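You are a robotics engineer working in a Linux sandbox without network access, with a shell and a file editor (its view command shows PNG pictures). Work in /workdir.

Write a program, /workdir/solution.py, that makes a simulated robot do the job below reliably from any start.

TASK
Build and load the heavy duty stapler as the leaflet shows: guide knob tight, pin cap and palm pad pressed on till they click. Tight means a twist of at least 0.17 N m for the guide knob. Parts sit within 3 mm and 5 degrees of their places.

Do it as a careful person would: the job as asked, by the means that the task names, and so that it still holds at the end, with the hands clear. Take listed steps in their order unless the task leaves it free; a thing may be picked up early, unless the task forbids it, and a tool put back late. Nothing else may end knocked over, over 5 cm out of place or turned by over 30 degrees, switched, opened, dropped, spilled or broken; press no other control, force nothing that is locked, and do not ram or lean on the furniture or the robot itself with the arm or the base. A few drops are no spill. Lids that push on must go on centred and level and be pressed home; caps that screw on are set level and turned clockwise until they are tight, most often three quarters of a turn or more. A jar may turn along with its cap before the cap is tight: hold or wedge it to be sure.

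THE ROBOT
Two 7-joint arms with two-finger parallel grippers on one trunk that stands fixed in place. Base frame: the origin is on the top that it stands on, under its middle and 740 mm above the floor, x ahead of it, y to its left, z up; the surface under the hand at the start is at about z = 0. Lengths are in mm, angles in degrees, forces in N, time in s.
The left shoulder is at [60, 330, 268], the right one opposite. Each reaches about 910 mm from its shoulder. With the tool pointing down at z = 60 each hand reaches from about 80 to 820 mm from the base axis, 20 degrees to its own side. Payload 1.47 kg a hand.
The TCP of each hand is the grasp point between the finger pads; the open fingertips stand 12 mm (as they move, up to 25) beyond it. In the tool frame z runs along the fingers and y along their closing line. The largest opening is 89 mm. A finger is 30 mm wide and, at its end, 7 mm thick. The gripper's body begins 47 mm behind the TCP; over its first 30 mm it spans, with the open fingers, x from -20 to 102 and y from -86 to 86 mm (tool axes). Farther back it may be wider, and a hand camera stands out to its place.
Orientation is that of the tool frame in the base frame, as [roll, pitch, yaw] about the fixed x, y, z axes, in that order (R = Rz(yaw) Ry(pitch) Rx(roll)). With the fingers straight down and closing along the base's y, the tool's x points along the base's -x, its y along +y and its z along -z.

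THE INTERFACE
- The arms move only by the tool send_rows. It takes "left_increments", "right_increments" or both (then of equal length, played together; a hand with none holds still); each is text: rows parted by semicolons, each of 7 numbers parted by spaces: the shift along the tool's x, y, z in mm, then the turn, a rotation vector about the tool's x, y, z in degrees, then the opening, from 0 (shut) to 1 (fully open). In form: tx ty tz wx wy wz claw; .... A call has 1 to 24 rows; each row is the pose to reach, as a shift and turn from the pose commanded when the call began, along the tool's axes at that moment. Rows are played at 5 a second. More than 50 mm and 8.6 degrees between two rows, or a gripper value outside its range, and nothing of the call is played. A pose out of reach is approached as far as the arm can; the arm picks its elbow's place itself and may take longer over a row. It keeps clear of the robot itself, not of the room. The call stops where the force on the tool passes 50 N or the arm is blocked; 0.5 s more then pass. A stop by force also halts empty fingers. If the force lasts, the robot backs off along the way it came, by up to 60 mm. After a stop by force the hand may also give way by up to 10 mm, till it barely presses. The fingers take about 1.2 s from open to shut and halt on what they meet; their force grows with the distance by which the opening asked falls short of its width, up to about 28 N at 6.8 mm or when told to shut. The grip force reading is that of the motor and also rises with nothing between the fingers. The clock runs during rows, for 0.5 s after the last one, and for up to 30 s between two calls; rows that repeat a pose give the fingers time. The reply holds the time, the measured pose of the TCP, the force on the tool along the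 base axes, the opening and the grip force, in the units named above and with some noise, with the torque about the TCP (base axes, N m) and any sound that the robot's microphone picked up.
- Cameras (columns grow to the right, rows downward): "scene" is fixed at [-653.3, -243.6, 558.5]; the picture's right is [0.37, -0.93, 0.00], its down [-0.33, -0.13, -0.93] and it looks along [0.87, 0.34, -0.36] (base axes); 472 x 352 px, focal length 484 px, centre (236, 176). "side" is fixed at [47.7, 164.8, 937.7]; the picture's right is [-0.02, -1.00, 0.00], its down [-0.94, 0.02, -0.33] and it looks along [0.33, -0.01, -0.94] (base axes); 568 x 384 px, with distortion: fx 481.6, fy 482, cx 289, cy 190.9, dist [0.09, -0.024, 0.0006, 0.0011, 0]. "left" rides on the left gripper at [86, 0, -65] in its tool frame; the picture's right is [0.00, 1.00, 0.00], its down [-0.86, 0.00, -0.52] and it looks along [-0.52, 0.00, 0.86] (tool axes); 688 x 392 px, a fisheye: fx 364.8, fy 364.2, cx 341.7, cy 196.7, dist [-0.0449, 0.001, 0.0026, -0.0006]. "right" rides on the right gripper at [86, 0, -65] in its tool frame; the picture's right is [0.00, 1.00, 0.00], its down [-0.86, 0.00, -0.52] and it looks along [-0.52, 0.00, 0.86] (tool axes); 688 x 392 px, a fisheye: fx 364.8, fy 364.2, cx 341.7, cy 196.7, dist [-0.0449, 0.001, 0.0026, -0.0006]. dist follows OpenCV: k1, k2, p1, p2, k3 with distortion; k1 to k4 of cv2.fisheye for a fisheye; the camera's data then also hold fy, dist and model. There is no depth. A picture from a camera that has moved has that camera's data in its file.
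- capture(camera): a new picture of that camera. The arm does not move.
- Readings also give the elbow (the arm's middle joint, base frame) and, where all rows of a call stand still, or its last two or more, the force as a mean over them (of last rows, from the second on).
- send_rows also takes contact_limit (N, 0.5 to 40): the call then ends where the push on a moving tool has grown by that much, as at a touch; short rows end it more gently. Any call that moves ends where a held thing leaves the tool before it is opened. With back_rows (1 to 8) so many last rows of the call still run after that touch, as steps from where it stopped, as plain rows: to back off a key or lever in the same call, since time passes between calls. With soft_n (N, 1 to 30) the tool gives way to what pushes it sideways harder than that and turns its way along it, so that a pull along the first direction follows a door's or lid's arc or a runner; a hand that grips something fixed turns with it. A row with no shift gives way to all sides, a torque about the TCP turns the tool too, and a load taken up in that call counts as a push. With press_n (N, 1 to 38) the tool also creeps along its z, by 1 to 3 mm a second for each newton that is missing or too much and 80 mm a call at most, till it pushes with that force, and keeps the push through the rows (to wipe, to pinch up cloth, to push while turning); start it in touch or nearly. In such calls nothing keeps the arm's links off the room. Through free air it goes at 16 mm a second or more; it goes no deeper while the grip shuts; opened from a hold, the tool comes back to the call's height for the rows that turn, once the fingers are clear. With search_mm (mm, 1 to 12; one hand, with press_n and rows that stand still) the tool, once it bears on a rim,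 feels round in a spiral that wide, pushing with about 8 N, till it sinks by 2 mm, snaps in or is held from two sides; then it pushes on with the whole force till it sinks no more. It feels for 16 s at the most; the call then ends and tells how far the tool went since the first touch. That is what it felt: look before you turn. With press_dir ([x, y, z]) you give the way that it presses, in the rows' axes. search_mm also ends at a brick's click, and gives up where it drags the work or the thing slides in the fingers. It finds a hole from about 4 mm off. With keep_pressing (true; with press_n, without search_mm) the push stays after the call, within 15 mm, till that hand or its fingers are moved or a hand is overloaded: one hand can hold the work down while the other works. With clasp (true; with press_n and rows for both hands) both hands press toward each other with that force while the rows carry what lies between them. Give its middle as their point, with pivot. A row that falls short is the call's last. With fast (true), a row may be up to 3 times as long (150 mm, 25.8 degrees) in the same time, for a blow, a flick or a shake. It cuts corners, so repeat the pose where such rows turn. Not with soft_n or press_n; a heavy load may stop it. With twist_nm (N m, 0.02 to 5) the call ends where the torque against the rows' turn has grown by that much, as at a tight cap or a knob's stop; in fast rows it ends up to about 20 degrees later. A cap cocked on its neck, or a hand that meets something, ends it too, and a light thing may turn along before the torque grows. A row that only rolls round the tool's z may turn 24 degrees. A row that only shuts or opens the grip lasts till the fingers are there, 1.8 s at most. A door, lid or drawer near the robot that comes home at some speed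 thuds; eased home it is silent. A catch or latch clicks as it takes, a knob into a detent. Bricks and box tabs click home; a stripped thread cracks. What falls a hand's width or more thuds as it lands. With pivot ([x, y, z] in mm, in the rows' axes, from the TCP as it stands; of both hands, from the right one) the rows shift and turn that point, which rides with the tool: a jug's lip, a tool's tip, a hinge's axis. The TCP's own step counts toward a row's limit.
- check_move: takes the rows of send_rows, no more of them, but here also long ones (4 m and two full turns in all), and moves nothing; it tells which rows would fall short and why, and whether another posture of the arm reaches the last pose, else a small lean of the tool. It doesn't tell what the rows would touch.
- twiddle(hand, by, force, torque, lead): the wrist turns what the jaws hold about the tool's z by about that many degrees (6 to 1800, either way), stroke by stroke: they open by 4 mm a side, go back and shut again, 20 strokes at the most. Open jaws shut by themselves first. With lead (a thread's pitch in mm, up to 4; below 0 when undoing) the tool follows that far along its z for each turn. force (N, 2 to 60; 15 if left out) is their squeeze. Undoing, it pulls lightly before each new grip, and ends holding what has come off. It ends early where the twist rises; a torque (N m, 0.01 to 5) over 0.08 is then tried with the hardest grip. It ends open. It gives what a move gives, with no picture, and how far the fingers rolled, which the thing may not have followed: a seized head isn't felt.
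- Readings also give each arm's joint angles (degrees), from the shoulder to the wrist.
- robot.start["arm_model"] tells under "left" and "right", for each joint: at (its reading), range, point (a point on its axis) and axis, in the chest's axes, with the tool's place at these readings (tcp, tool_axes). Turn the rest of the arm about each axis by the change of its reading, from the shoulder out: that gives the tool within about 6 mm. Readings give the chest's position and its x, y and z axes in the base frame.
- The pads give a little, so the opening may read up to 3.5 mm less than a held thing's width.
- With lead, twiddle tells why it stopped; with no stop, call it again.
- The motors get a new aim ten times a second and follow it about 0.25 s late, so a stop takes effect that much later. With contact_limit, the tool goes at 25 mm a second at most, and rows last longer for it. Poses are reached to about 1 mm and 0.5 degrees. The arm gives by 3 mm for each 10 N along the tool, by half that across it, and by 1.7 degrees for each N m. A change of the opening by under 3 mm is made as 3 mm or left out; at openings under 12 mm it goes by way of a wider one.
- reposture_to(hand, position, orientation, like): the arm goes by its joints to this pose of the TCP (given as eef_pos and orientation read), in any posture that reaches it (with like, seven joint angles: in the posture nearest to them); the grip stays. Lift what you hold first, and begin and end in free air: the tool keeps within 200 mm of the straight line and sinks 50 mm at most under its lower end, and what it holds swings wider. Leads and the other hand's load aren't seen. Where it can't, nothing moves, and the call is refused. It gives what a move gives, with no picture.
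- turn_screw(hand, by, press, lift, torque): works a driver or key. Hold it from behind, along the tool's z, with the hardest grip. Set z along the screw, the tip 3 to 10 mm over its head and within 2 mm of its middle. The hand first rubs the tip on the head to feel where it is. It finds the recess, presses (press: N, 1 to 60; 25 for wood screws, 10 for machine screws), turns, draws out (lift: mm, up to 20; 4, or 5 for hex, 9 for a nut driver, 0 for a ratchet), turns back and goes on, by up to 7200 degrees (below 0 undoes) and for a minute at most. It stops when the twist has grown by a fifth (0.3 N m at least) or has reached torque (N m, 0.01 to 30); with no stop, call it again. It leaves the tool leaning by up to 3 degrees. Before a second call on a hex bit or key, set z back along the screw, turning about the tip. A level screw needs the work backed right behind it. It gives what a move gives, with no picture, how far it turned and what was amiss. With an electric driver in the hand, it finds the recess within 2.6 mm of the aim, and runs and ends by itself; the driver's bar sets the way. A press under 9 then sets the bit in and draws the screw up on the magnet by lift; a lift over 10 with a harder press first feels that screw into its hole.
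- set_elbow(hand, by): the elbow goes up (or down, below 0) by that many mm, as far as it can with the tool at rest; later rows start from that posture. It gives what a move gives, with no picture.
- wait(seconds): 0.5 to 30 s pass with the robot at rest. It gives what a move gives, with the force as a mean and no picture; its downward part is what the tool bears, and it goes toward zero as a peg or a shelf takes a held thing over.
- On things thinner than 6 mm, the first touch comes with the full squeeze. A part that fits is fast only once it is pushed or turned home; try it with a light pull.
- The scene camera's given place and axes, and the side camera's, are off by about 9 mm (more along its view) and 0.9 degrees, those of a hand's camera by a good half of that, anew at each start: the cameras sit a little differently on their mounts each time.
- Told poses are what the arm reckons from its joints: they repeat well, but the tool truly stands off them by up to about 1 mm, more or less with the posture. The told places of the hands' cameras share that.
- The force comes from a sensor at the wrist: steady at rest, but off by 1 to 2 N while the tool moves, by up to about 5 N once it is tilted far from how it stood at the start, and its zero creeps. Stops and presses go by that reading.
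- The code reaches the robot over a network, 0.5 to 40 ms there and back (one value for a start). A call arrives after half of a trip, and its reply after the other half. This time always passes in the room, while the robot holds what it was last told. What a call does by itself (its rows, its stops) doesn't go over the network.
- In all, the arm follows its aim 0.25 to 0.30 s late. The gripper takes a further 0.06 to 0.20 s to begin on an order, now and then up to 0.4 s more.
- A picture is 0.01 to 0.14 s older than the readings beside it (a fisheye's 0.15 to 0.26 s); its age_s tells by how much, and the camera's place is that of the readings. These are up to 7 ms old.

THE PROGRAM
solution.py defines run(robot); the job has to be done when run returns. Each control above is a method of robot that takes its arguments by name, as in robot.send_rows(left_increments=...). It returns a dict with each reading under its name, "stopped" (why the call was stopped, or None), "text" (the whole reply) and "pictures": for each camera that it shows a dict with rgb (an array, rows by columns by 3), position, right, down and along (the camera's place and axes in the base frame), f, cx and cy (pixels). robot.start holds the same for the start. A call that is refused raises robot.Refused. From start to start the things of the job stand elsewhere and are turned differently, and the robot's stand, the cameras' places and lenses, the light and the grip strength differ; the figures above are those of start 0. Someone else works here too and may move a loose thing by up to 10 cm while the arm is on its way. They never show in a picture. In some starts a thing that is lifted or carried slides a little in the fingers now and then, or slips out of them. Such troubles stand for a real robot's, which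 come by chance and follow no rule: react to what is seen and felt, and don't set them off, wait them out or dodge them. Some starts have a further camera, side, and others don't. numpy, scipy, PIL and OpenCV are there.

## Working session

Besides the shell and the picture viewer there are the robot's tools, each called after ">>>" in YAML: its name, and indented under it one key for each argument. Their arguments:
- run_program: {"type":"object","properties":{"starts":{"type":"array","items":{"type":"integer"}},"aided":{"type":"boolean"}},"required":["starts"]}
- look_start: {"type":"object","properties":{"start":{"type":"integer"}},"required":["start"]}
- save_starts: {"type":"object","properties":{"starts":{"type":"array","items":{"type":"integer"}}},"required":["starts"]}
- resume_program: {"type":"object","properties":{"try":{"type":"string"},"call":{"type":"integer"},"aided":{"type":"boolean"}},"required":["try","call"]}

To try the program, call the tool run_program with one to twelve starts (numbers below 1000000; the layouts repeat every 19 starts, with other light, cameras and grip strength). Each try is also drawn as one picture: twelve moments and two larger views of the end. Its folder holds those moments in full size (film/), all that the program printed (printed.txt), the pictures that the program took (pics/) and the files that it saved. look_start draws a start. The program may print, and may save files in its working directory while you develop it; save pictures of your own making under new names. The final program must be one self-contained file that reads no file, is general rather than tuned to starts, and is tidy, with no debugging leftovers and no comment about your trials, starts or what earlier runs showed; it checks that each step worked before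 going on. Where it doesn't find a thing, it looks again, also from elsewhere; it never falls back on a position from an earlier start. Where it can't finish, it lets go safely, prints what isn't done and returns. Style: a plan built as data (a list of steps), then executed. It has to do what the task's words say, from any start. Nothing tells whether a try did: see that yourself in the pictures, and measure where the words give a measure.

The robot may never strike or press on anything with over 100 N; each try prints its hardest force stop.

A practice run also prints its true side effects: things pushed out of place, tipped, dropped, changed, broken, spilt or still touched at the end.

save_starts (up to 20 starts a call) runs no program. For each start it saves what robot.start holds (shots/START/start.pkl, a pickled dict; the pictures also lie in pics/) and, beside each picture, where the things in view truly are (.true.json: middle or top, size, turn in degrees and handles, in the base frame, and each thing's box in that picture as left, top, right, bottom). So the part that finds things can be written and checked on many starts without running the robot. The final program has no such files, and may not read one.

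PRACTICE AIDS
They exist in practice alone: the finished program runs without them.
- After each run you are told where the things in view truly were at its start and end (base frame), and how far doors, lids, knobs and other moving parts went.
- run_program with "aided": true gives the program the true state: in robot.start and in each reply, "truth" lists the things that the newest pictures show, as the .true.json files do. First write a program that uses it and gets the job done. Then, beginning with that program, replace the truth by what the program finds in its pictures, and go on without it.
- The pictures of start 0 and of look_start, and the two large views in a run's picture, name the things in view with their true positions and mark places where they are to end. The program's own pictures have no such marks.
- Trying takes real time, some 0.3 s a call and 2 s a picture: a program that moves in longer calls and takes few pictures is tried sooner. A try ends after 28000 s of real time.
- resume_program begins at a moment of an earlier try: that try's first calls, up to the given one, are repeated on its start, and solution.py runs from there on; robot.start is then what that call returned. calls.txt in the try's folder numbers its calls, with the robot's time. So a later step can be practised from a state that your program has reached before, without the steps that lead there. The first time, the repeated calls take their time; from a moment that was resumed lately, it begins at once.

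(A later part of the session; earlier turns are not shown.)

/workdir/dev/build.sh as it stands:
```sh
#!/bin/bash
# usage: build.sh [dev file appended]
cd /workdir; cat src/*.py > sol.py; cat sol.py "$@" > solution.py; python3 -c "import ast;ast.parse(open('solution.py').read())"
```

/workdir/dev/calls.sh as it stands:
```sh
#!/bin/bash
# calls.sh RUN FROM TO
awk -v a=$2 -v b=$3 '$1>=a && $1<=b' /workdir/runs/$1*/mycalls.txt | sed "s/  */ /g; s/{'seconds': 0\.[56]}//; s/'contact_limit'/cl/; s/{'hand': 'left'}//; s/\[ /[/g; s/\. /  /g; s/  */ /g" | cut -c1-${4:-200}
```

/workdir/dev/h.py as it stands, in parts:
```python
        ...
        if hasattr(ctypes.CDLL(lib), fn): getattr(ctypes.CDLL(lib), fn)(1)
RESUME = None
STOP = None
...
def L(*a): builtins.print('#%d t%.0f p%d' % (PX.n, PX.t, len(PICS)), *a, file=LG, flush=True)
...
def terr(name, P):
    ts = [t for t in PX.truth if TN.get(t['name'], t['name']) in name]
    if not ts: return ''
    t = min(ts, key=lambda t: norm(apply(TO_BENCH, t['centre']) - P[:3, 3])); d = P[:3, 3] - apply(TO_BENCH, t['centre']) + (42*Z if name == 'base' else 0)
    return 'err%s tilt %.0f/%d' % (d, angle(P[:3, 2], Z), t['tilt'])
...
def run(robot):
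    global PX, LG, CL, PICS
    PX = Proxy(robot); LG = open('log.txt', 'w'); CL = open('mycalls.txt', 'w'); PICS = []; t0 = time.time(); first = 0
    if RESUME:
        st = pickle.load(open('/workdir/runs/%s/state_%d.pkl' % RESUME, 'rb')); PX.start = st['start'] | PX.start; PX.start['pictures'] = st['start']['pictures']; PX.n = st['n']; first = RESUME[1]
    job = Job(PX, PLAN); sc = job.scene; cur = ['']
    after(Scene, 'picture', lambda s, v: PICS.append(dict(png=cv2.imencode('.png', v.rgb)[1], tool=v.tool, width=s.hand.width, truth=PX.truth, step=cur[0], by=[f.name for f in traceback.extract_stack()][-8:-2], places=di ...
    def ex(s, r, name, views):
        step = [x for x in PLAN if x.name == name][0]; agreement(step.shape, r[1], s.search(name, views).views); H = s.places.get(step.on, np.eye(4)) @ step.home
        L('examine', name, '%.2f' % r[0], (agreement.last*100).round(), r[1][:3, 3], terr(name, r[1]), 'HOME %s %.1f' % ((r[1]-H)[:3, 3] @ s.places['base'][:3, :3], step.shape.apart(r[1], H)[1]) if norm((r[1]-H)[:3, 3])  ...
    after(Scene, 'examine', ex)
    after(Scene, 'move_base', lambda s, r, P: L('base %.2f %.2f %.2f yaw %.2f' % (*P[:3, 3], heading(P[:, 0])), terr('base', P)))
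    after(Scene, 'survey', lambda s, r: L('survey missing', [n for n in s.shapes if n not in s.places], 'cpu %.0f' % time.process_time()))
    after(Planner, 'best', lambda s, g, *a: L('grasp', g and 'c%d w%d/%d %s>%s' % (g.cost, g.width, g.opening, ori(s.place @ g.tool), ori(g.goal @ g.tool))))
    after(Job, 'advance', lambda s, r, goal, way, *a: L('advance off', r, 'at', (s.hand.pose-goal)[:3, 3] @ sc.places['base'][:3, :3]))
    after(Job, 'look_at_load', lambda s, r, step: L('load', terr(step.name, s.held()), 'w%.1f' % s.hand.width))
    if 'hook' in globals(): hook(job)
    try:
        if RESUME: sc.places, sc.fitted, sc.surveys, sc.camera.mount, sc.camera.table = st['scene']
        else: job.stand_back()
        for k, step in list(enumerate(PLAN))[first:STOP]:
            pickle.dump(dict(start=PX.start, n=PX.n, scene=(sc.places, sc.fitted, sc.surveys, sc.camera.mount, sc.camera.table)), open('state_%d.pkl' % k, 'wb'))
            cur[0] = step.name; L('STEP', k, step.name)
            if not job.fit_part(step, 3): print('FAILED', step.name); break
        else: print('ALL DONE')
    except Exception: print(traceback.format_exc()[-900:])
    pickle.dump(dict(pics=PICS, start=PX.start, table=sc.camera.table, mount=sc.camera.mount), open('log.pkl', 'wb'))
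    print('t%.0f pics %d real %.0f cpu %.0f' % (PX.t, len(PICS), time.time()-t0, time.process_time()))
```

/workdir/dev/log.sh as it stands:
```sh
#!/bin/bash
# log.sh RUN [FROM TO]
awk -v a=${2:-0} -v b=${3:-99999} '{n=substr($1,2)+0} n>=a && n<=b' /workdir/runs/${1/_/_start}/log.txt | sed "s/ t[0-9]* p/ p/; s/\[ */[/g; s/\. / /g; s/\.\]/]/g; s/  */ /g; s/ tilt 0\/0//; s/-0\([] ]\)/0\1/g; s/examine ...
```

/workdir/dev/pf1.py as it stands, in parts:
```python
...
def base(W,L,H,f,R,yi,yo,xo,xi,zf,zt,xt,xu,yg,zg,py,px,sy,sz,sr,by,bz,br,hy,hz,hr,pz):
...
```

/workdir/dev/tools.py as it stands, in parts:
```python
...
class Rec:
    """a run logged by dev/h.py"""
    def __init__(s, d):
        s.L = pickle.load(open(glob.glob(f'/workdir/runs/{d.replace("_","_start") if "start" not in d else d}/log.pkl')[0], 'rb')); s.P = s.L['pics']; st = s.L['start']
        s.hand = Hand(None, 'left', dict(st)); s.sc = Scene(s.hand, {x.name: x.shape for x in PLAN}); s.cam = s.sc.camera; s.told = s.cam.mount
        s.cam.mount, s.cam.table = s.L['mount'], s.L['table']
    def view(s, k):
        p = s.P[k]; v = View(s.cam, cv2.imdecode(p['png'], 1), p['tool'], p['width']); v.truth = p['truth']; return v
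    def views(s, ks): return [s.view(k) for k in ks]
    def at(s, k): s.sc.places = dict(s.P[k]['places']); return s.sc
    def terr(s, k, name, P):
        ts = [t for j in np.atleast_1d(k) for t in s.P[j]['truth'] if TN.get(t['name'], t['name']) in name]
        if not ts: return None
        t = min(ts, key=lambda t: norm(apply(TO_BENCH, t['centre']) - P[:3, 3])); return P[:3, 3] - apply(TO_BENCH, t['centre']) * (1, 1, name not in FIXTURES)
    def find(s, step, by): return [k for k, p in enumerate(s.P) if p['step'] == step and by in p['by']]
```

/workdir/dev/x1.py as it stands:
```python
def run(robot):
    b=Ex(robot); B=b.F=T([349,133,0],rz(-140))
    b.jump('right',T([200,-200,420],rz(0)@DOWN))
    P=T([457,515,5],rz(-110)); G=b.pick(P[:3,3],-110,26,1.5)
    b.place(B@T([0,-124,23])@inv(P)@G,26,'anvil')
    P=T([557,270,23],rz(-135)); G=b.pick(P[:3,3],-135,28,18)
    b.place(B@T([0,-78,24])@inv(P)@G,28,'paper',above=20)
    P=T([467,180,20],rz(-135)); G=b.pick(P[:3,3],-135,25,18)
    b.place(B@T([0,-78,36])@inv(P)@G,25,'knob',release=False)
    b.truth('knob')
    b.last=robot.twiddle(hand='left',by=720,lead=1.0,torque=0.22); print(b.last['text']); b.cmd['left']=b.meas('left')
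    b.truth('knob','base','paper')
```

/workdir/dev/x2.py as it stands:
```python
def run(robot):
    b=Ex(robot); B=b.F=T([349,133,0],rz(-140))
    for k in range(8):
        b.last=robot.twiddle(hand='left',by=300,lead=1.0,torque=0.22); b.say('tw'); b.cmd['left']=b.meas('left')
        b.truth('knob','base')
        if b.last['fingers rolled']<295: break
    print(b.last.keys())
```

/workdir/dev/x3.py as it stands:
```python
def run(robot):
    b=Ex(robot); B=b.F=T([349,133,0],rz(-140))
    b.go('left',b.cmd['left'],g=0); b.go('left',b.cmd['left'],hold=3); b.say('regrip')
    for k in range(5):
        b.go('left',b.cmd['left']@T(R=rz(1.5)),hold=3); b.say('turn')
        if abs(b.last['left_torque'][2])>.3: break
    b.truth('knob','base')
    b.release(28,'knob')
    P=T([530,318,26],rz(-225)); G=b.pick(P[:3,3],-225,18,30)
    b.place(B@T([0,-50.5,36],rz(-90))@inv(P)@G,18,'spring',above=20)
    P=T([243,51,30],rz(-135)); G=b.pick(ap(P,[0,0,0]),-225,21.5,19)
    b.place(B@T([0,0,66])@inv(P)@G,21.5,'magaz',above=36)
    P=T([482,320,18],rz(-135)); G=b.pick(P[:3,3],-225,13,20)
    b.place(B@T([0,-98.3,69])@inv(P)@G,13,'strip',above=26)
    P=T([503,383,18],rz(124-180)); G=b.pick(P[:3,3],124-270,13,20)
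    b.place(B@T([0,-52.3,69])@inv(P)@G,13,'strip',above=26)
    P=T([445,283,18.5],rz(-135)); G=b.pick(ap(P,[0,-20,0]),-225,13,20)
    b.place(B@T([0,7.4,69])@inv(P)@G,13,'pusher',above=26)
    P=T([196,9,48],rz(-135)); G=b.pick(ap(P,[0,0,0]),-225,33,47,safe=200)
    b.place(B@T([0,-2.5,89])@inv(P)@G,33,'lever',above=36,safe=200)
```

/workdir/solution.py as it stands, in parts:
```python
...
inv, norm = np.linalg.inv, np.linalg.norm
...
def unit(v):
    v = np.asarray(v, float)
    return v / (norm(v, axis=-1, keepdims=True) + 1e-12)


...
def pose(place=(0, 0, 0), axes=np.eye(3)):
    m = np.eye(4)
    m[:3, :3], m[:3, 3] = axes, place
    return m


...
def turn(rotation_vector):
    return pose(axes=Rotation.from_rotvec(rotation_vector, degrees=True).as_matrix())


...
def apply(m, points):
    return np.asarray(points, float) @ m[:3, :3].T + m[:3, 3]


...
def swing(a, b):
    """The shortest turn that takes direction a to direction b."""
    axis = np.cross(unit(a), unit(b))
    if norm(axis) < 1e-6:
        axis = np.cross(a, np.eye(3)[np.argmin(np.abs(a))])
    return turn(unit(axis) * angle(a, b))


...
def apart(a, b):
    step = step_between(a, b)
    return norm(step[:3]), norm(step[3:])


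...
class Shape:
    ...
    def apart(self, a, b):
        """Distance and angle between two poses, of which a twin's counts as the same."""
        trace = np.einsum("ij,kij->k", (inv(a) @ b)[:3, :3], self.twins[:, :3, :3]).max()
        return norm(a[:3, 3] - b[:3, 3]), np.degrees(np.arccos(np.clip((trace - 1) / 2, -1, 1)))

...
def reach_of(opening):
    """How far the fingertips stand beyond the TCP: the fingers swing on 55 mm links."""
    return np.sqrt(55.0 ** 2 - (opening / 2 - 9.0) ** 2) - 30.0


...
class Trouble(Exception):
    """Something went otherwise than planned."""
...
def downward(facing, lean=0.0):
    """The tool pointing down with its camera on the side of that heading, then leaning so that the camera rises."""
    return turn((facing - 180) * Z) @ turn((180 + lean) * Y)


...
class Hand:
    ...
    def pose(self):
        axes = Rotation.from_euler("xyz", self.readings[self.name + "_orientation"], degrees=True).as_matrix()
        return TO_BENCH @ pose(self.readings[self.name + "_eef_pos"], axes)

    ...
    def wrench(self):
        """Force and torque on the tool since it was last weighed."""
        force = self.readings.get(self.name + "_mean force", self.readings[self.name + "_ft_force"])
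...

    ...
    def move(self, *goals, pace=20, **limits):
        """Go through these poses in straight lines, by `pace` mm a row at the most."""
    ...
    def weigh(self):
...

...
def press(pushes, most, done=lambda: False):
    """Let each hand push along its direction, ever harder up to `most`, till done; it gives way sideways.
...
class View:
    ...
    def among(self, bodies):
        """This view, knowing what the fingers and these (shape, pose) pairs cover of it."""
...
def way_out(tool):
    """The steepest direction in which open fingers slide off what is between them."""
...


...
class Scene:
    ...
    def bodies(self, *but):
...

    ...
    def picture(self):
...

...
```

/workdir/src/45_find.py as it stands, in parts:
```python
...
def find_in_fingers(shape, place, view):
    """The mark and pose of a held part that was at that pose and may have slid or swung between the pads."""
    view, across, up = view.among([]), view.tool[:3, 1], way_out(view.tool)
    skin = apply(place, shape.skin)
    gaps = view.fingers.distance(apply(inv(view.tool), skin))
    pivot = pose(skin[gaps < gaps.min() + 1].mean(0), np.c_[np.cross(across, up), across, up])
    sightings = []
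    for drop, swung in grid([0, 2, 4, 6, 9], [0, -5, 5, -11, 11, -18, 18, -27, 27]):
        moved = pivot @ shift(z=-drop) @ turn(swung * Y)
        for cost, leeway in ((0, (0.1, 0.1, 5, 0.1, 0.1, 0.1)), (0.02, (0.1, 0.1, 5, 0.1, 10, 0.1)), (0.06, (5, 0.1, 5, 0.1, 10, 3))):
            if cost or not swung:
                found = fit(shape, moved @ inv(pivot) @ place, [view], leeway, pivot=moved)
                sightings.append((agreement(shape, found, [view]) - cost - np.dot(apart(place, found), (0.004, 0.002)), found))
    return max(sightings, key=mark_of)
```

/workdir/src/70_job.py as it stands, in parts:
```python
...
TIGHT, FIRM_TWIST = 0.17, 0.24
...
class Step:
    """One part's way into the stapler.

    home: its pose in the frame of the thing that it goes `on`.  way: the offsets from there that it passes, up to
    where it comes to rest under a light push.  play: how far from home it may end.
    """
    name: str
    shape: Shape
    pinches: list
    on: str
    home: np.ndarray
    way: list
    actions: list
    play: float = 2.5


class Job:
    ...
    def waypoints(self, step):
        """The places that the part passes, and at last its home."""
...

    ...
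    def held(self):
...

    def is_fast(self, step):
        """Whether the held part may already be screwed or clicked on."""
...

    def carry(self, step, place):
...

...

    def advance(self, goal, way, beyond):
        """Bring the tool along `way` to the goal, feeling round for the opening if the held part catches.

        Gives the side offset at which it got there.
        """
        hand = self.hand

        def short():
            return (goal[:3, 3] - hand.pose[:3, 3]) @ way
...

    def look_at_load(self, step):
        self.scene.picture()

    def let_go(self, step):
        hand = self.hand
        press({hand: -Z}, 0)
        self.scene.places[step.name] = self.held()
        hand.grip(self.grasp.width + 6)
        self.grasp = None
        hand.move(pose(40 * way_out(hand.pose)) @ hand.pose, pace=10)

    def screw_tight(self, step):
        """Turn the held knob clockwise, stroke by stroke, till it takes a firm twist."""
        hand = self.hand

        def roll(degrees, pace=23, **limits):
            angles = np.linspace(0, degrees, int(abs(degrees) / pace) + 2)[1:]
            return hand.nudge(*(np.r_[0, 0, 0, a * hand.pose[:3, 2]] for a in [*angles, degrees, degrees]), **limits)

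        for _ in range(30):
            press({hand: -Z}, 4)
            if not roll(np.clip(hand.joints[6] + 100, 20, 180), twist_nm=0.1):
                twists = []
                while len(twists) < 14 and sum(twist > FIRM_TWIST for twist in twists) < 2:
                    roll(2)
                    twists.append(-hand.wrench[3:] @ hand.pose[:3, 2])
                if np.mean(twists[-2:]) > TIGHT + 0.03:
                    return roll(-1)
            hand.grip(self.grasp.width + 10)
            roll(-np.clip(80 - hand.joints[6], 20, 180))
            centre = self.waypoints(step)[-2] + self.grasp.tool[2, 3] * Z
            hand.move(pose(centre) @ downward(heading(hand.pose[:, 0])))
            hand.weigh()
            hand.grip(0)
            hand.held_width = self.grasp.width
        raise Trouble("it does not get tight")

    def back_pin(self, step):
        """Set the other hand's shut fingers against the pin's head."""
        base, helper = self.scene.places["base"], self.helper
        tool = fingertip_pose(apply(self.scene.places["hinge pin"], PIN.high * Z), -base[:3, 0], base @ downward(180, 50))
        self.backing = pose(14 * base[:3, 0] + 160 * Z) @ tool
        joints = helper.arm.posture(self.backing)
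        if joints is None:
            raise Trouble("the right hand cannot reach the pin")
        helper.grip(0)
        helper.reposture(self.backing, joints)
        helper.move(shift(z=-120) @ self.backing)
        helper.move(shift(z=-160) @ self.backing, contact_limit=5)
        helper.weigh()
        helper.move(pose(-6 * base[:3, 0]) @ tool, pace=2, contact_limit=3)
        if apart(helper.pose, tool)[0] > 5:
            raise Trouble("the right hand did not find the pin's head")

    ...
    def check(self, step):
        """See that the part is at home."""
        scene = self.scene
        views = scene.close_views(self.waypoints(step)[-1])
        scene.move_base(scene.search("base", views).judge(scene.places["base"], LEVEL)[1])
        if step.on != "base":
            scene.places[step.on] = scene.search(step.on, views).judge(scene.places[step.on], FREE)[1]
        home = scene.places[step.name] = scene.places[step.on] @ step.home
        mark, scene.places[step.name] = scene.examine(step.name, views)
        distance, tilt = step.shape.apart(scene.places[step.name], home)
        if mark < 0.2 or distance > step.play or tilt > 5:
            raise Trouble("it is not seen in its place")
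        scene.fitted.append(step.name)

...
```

```bash
cd /workdir; tail -7 runs/012_start5/printed.txt | cut -c1-330; grep -h "knob" dev/x1.py dev/x2.py dev/x3.py | head -5 | cut -c1-220
```

```text
turn t123 [  0.21 -78.63  62.6 ] f [-0.57 -2.39  0.9 ] tq [ 0.   -0.03 -0.12] w 24.4 27.9 stopped in row 9 (left hand): the torque grew by the amount asked; the commanded pose is now the measured one
[41.7, -19.1, -13.9, 167.3, -8.6, 31.7, -20.9]
    stapler base [ 0.  0. 42.] yaw -140.0 tilt 0 {}
    guide knob [  1.1 -78.   35. ] yaw -137.0 tilt 0 {}
[0.01, 0.21, 0.18, 0.16, 0.14, 0.24, 0.19, 0.23, 0.21, 0.32, 0.24, 0.25, 0.27, 0.31, 0.26, 0.24, 0.17, 0.25, 0.21, 0.33, 0.28, 0.25, 0.32, 0.29]
    stapler base [ 0.  0. 42.] yaw -140.0 tilt 0 {}
    guide knob [  1.1 -78.   35. ] yaw -161.0 tilt 0 {}
    b.place(B@T([0,-78,36])@inv(P)@G,25,'knob',release=False)
    b.truth('knob')
    b.truth('knob','base','paper')
        b.truth('knob','base')
    b.truth('knob','base')
```

```bash
cd /workdir; python3 - <<'E'
p='src/45_find.py'; s=open(p).read()
s=s.replace("view, across, up = view.among([]), view.tool[:3, 1], way_out(view.tool)","across, up = view.tool[:3, 1], way_out(view.tool)")
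open(p,'w').write(s)
p='src/70_job.py'; s=open(p).read()
a=s.index('    def advance('); b=s.index('    def let_go(')
s=s[:a]+'''    def look_at_load(self, step):
        """See how the part sits in the fingers now; tells how far it has slid."""
        view = self.scene.picture().among(self.scene.bodies())
        before = self.held()
        mark, place = find_in_fingers(step.shape, before, view)
        if mark < 0.1:
            raise Trouble("it sits askew in the fingers")
        self.grasp.tool = inv(place) @ self.hand.pose
        return apart(before, place)[0]

    def advance(self, step, goal, way, to_rest):
        """Bring the held part along `way` to the goal, feeling round for the opening if it catches.

        Gives the side offset at which it got there.
        """
        hand = self.hand

        def short():
            return (goal - self.held())[:3, 3] @ way

        def go(offset, **limits):
            return hand.move(pose(offset) @ goal @ self.grasp.tool, pace=2.5, **limits)

        rings = [apply(swing(Z, way) @ turn(a * Z), r * Y) for r, n in ((1.2, 6), (2.4, 10)) for a in np.arange(n) * 360 / n]
        offset, offsets, nearest = np.zeros(3), [], np.inf
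        while True:
            if go(offset + 5 * to_rest * way, contact_limit=4) and to_rest and hand.wrench[:3] @ way > -1.5:
                raise Trouble("there is nothing for it to rest on")
            if short() > 1.8 and nearest == np.inf:
                self.look_at_load(step)
            if short() < 1.8:
                return offset
            if short() < nearest - 1.5:
                nearest, offsets = short(), [offset + ring for ring in rings]
                if press({hand: way}, 7, lambda: short() < max(1.8, nearest - 2.5)):
                    offset = (self.held() - goal)[:3, 3] + short() * way
                    continue
                press({hand: way}, 0)
            hand.move(pose((short() - nearest - 3) * way) @ hand.pose)
            if not offsets or not go(offsets[0] - (nearest + 3) * way, contact_limit=4):
                raise Trouble(f"it catches {nearest:.0f} mm short")
            offset = offsets.pop(0)

    def seat(self, step):
        """Bring the held part along its way to where it rests."""
        if self.is_fast(step):
            return self.hand.weigh()
        points, axes, offset = self.waypoints(step)[:-1], self.grasp.goal[:3, :3], np.zeros(3)
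        self.carry(step, pose(points[0], axes))
        if self.look_at_load(step) > 1:
            self.hand.move(pose(points[0], axes) @ self.grasp.tool)
        self.hand.weigh()
        for k, point in enumerate(points[1:], 1):
            offset += self.advance(step, pose(point + offset, axes), unit(point - points[k - 1]), k == len(points) - 1)

'''+s[b:]
s=s.replace('''                while len(twists) < 14 and sum(twist > FIRM_TWIST for twist in twists) < 2:
                    roll(2)
                    twists.append(-hand.wrench[3:] @ hand.pose[:3, 2])
                if np.mean(twists[-2:]) > TIGHT + 0.03:''','''                while len(twists) < 6 or (len(twists) < 24 and 0.06 < np.mean(twists[-6:]) < FIRM_TWIST):
                    roll(2)
                    twists.append(-hand.wrench[3:] @ hand.pose[:3, 2])
                if np.mean(twists[-6:]) > TIGHT + 0.02:''')
s=s.replace("centre = self.waypoints(step)[-2] + self.grasp.tool[2, 3] * Z","centre = self.waypoints(step)[-1] + (reach_of(self.grasp.width) + 3.5) * Z")
s=s.replace("base @ downward(180, 50))","downward(325))")
s=s.replace('''        if mark < 0.2 or distance > step.play or tilt > 5:''','''        if mark < 0.2 or distance > 2.8 or tilt > 5 or abs((scene.places[step.name] - home)[:, 3] @ scene.places["base"][:, 1]) > step.play:''')
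s=s.replace("play: how far from home it may end.","play: how far from home it may end along the base.")
open(p,'w').write(s)
p='dev/h.py'; s=open(p).read()
s=s.replace("lambda s, r, goal, way, *a: L('advance off', r, 'at', (s.hand.pose-goal)","lambda s, r, step, goal, way, *a: L('advance off', r, 'at', (s.held()-goal)")
s=s.replace("L('load', terr(step.name, s.held()), 'w%.1f' % s.hand.width)","L('load slid %.1f' % r, terr(step.name, s.held()), 'w%.1f' % s.hand.width)")
s=s.replace("RESUME = None","RESUME = None  #R")
open(p,'w').write(s)
E
cat > dev/go.sh <<'E'
#!/bin/bash
# go.sh [RUN_S STEP [STOP]]
cd /workdir; bash dev/build.sh dev/h.py
if [ -n "$2" ]; then sed -i "s/^RESUME = None  #R/RESUME = ('${1/_/_start}', $2)/" solution.py; grep "STEP $2 " runs/${1/_/_start}/log.txt; fi
if [ -n "$3" ]; then sed -i "s/^STOP = None/STOP = $3/" solution.py; fi
python3 -c "import solution"
E
chmod +x dev/go.sh; dev/go.sh 027_5 10; (for i in $(seq 1 40); do sleep 20; top -bn1 | head -12 | tail -6; done > /tmp/top.txt 2>&1 &)
```

```text
#785 t1110 p104 STEP 10 pin cap
```

>>> resume_program:
  try: "027_start5"
  call: 785
  aided: true

```text
start 5: the program ran to its end; ended at 1340 s after 157 calls; force stops 0; side effects: none; picture: runs/028_start5/film.png
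truly, at the start (base frame, mm): stapler base middle [349.0, 133.0, 42.0], turned -140.0 degrees; anvil middle [457.0, 515.0, 5.0], turned -110.0 degrees; paper guide middle [557.0, 270.0, 23.0], turned -135.0 degrees; return spring middle [530.0, 318.0, 26.0], turned -67.0 degrees; staple magazine middle [243.0, 51.0, 30.0], turned -135.0 degrees; copper staple strip middle [503.0, 383.0, 18.0], turned 124.0 degrees; copper staple strip middle [482.0, 320.0, 18.0], turned -135.0 degrees; sprung pusher middle [445.0, 283.0, 19.0], turned -135.0 degrees; stapler lever middle [196.0, 9.0, 48.0], turned -135.0 degrees; hinge pin middle [383.0, 333.0, 24.0], turned -45.0 degrees; guide knob middle [467.0, 180.0, 20.0], turned -135.0 degrees; pin cap middle [424.0, 222.0, 16.0], turned -135.0 degrees; palm pad middle [377.0, 243.0, 16.0], turned 109.0 degrees; stapler leaflet middle [507.0, -84.0, 133.0], turned -132.0 degrees; small parts board middle [460.0, 297.0, 13.0], turned -135.0 degrees; long parts board middle [223.0, 32.0, 13.0], turned -135.0 degrees
truly, at the end (base frame, mm): stapler base middle [349.0, 133.0, 42.0], turned -140.0 degrees; anvil middle [268.0, 228.0, 23.0], turned -140.0 degrees; paper guide middle [298.0, 193.0, 23.0], turned -140.0 degrees; return spring middle [316.0, 172.0, 36.0], turned -117.0 degrees; staple magazine middle [349.0, 132.0, 64.0], turned -140.0 degrees; copper staple strip middle [285.0, 207.0, 67.0], turned 41.0 degrees; copper staple strip middle [315.0, 173.0, 67.0], turned -140.0 degrees; sprung pusher middle [353.0, 129.0, 67.0], turned -139.0 degrees; stapler lever middle [347.0, 135.0, 89.0], turned -139.0 degrees; hinge pin middle [423.0, 42.0, 68.0], turned -50.0 degrees; guide knob middle [298.0, 192.0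, 35.0], turned -159.0 degrees; pin cap middle [449.0, 64.0, 68.0], turned -50.0 degrees; palm pad middle [271.0, 223.0, 121.0], turned 108.0 degrees; small parts board middle [460.0, 297.0, 13.0], turned -135.0 degrees; long parts board middle [223.0, 32.0, 13.0], turned -135.0 degrees; stapler leaflet middle [507.0, -84.0, 133.0], turned -132.0 degrees
#942 ALL DONE
#942 t1340 pics 16 real 312 cpu 13
```

```bash
cd /workdir; dev/log.sh 028_5; awk '$9>20' /tmp/top.txt | grep -v PID | head -3; dev/calls.sh 028 810 860 | sed 's/ t[0-9]* send_r//; s/stopped in row/S/; s/j\[[^]]*\] //; s/t\[[^]]*\] //g' | cut -c1-125
```

```text
#785 p0 STEP 10 pin cap
#800 p3 ex pin cap 1.09 [65 88 1] [-457.5 142.4 16.8] err[-0.7 -0.4 0.8] 
#800 p3 grasp c47 w20/34 f82 l40>f163 l-51
#821 p5 load slid 0.7 err[-0.1 -0.1 0.8] tilt 99/90 w19.5
#823 p5 adv at [0 -0.9 0.6]
#824 p5 adv at [1.4 0.2 0.3]
#846 p5 heard snap
#873 p8 base -340.46 151.81 0.68 yaw -4.32 err[0.4 -0.9 0.7]
#873 p8 ex pin cap 0.56 [43 29 0] [-363.1 272.8 67.8] err[-0.4 -0.9 -0.2] tilt 90/90 HOME [-0.2 0.9 -0.9] 1.3
#873 p8 STEP 11 palm pad
#888 p11 ex palm pad 1.15 [70 86 0] [-438.1 94.5 16.2] err[0.3 -0.2 0.2] 
#888 p11 grasp c7 w38/52 f126 l-10>f125 l-10
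#901 p13 load slid 0.5 err[0.1 -0.3 0.2] tilt 2/0 w37.2
#903 p13 adv at [0 0.2 -1.5]
#921 p13 heard snap
#942 p16 base -341.39 151.51 0.39 yaw -4.41 err[-0.6 -1.2 0.4]
#942 p16 ex palm pad 1.19 [73 88 0] [-349.4 33 121.9] err[-0.1 -0.9 0.9] HOME [-0.2 0.2 0.9] 0.3
#942 p16 PRINT ALL DONE
#942 p16 PRINT t1340 pics 16 real 312 cpu 13
810 {cl: 9} [-458.2 136.9 60.3] f[-0.6 -0.5 1.3] w19.5 
811 [-458.2 136.9 60.2] f[-0.5 -0.5 1.2] w19.5 R [0.1 282.6 419.6] f[0.4 -0.1 -0 ] w0.0 
812 t1148 repost {'hand': 'right'} [-458.4 136.8 60.3] f[-0.5 -0.4 1.2] w19.5 
813 [-458.2 136.9 60.2] f[-0.5 -0.4 1.2] w19.5 R [-256.3 271 84.3] f[0.3 -0.3 -0.2] w0.0 
814 {cl: 5} [-458.2 136.9 60.2] f[-0.5 -0.4 1.2] w19.5 R [-256.7 271.1 44.5] f[0.3 -0.1 0 ] w0.0 
815 t1154 wait [-458.2 136.9 60.2] f[-0.5 -0.4 1.2] w19.5 
816 {cl: 3} [-458.2 136.9 60.2] f[-0.6 -0.4 1.1] w19.5 R [-272 272.6 43.7] f[0.9 -0.1 0.1] w0.0 S 10 (right hand): the forc
817 [-430.1 260.9 113.7] f[-0.4 0.1 1.1] w19.5 
818 [-406.8 282.6 105.9] f[-0.2 0.6 1 ] w19.5 
819 [-408.7 274.9 98.9] f[-0.7 0.7 0.7] w19.5 
820 t1170 wait [-408.6 275 98.8] f[-0.7 0.6 0.7] w19.5 
822 t1172 wait [-408.6 275 98.8] f[-0.7 0.6 0.7] w19.5 
823 {cl: 4} [-407.8 273 79.1] f[-0.2 0.4 0.5] w19.5 
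824 {cl: 4} [-386.2 272.4 78.8] f[-1 0.8 0.5] w19.5 S 12 (left hand): the force on the tool changed 
825 [-386.4 272.4 78.7] f[-0.5 0.7 0.6] w26.0 
826 [-387.6 265.4 118 ] f[-0.2 0.4 0.8] w26.0 
827 [-387.6 265.4 118 ] f[-0.2 0.4 0.7] w0.0 
828 [-410.4 275.3 106.7] f[-0.7 0.8 0.1] w0.0 
829 {cl: 5} [-410.5 276.3 75.6] f[-0.2 0.6 0.3] w0.0 
830 t1188 wait [-410.5 276.3 75.6] f[-0.2 0.5 0.3] w0.0 
831 {cl: 3} [-397.7 274.7 76.2] f[-1.5 1.1 0.8] w0.0 S 10 (left hand): the force on the tool changed 
832 [-398 274.5 76.4] f[-3 1.3 0.8] w0.0 R [-270.5 272.5 43.2] f[2.8 -0.2 0.8] w0.0 
833 [-398.2 274.9 77 ] f[-5 1.1 0.6] w0.0 R [-271 272.6 43.1] f[4.9 -0.6 1.6] w0.0 
834 [-398.5 275.2 77.5] f[-6.5 1.5 0.7] w0.0 R [-271.2 272.1 43 ] f[7 -0.3 1.1] w0.0 
835 [-398.8 274.9 77.2] f[-9 1.7 1 ] w0.0 R [-271.7 272.3 43 ] f[8.8 -1.1 2 ] w0.0 
836 [-398.9 274.9 77.9] f[-11.1 1.8 -0.3] w0.0 R [-271.7 272.2 42.9] f[11.6 -0.4 2 ] w0.0 
837 [-398.9 274.7 77.7] f[-12.5 1.9 -0.7] w0.0 R [-272 272.1 42.8] f[15.8 -1 3.8] w0.0 
838 [-398.8 275.3 77.5] f[-13.7 2.2 -0.7] w0.0 R [-271.7 271.9 42.9] f[16.1 -1.2 2.3] w0.0 
839 [-398.7 275 77.4] f[-16.1 2.6 -1.5] w0.0 R [-271.7 272 43.1] f[16.7 -1.1 1 ] w0.0 
840 [-398.7 275.1 77.6] f[-17.4 2.7 -1.6] w0.0 R [-271.8 272.1 43 ] f[18.7 -1.2 1.6] w0.0 
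841 [-398.7 274.9 77 ] f[-18.6 2.7 -1.5] w0.0 R [-271.9 272.2 43.3] f[20 -1.6 1.3] w0.0 
842 [-398.7 275.2 76.8] f[-20.4 2.3 -0.6] w0.0 R [-272 272.1 43.3] f[22.6 -2 2.1] w0.0 
843 [-398.7 275.3 76.8] f[-21.9 2.3 -0.3] w0.0 R [-271.7 272 43.2] f[24.8 -2.5 2.8] w0.0 
844 [-398.5 275.3 76.9] f[-23.1 2.9 -0.7] w0.0 R [-271.8 272.1 43.5] f[26 -2.6 2.2] w0.0 
845 [-398.3 275.1 76.9] f[-25 3.3 -1.3] w0.0 R [-272 272 44.2] f[26.5 -1.4 1.5] w0.0 
846 [-397.4 275.2 76.2] f[-25.6 2.8 -2.7] w0.0 R [-272 271.9 44.2] f[29.1 -1.5 3.3] w0.0 snap
847 [-397.3 275.3 75.9] f[-21.6 2.7 -1 ] w0.0 R [-271.7 271.8 44.7] f[20.3 -2 -2.1] w0.0 
848 [-397.5 275.5 75.3] f[-17.3 -0.9 3.3] w0.0 R [-271.5 271.8 44.7] f[13.6 -1.2 -3.8] w0.0 
849 [-397.6 275.3 75.5] f[-14 2.2 1.2] w0.0 R [-271.7 272.1 45.1] f[8.9 -1.4 -3.8] w0.0 
850 [-397.7 275.5 75.5] f[-9.5 -0.1 2.6] w0.0 R [-272 272.3 47 ] f[4.6 -0.7 -1.3] w0.0 
851 [-397.7 275.2 75.6] f[-6 0.7 1.6] w0.0 R [-272.6 272.4 48.3] f[3.1 -0.1 -0.2] w0.0 
852 [-397.8 275.3 75.7] f[-4.8 0.6 1.8] w0.0 R [-272.3 272.3 48.3] f[2.8 -0.2 0 ] w0.0 
853 [-397.8 275.5 75.6] f[-3.6 0.3 1.8] w0.0 R [-272.4 272.2 48.4] f[1.5 -0.2 -0.1] w0.0 
854 [-397.7 275.4 75.8] f[-2.5 1.3 0.5] w0.0 R [-272.1 272.4 48.1] f[1.5 0.1 -0.4] w0.0 
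855 [-409.1 276.4 115.2] f[-0.1 0.7 0.6] w0.0 
856 [-409 276.3 115.1] f[-0.1 0.8 0.5] w0.0 R [-255 272.4 204.1] f[0.6 0.3 0.2] w0.0 
857 t1223 repost {'hand': 'right'} [-408.7 276.5 115.1] f[-0.1 0.8 0.5] w0.0 
858 [-385.5 281.7 150.9] f[-0.1 0.5 0.5] w0.0 
859 [-385.6 281.8 150.7] f[-0.3 0.5 0.4] w88.9 
860 t1229 wait [-385.6 281.8 150.7] f[-0.3 0.5 0.4] w88.9 
```

View /workdir/runs/028_start5/film.png

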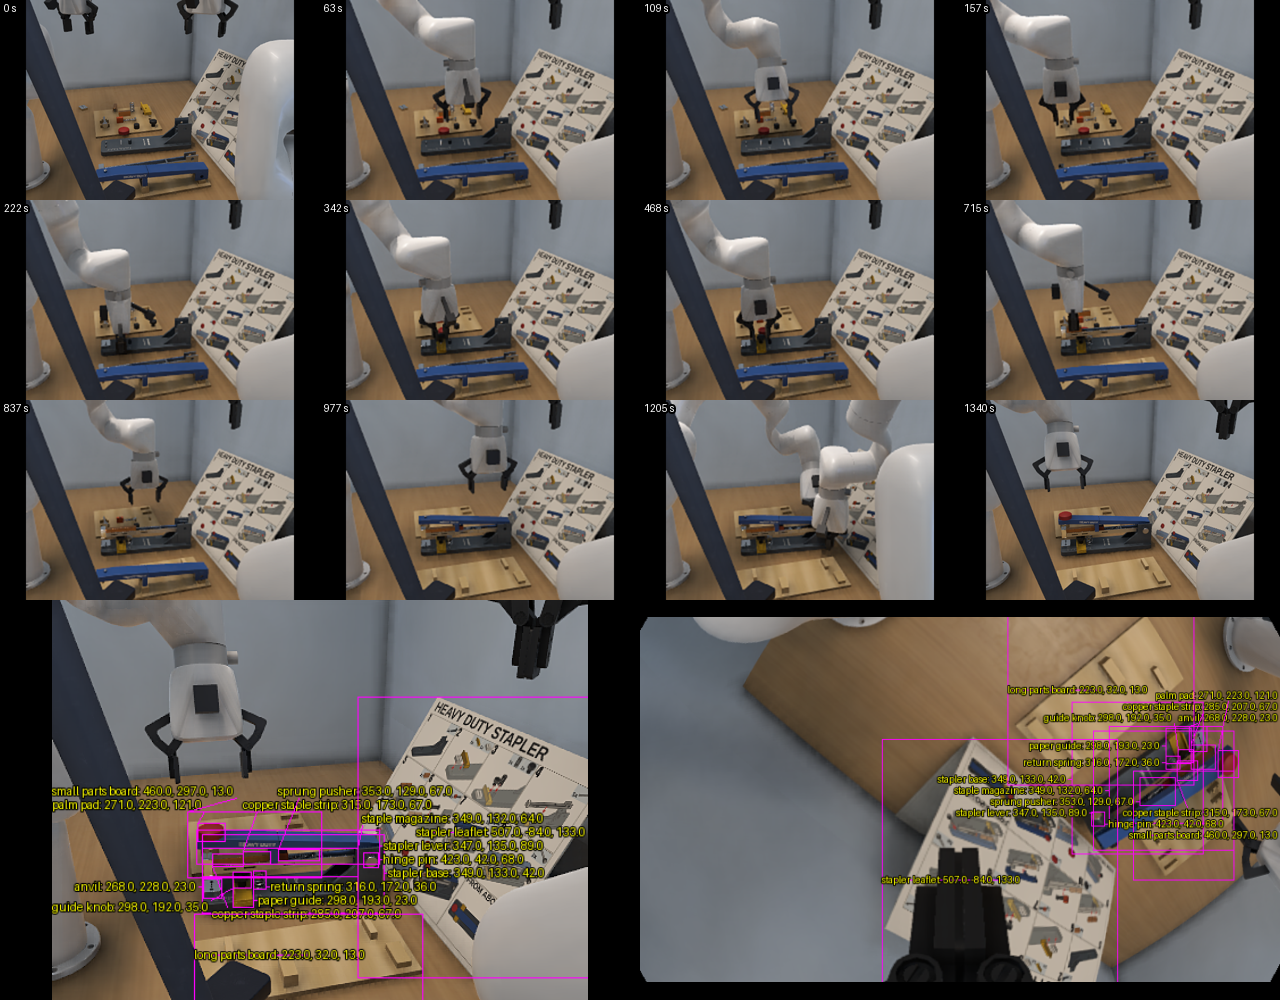

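```bash
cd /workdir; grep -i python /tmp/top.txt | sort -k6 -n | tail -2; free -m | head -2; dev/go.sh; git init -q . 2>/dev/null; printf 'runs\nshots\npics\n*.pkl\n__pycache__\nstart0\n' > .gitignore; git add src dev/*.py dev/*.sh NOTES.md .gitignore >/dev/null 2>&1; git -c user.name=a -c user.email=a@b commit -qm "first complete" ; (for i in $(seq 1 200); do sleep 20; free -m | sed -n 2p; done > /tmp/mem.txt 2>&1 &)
```

```text
  442 root      20   0   31580  25980   5648 S   5.0   0.6   1:04.07 python3.13
 4792 agent     20   0  401832  89748  46220 S   4.9   2.2   0:01.04 python3.13
               total        used        free      shared  buff/cache   available
Mem:            3984         313        3724          13         141        3670bash: git: command not found
```

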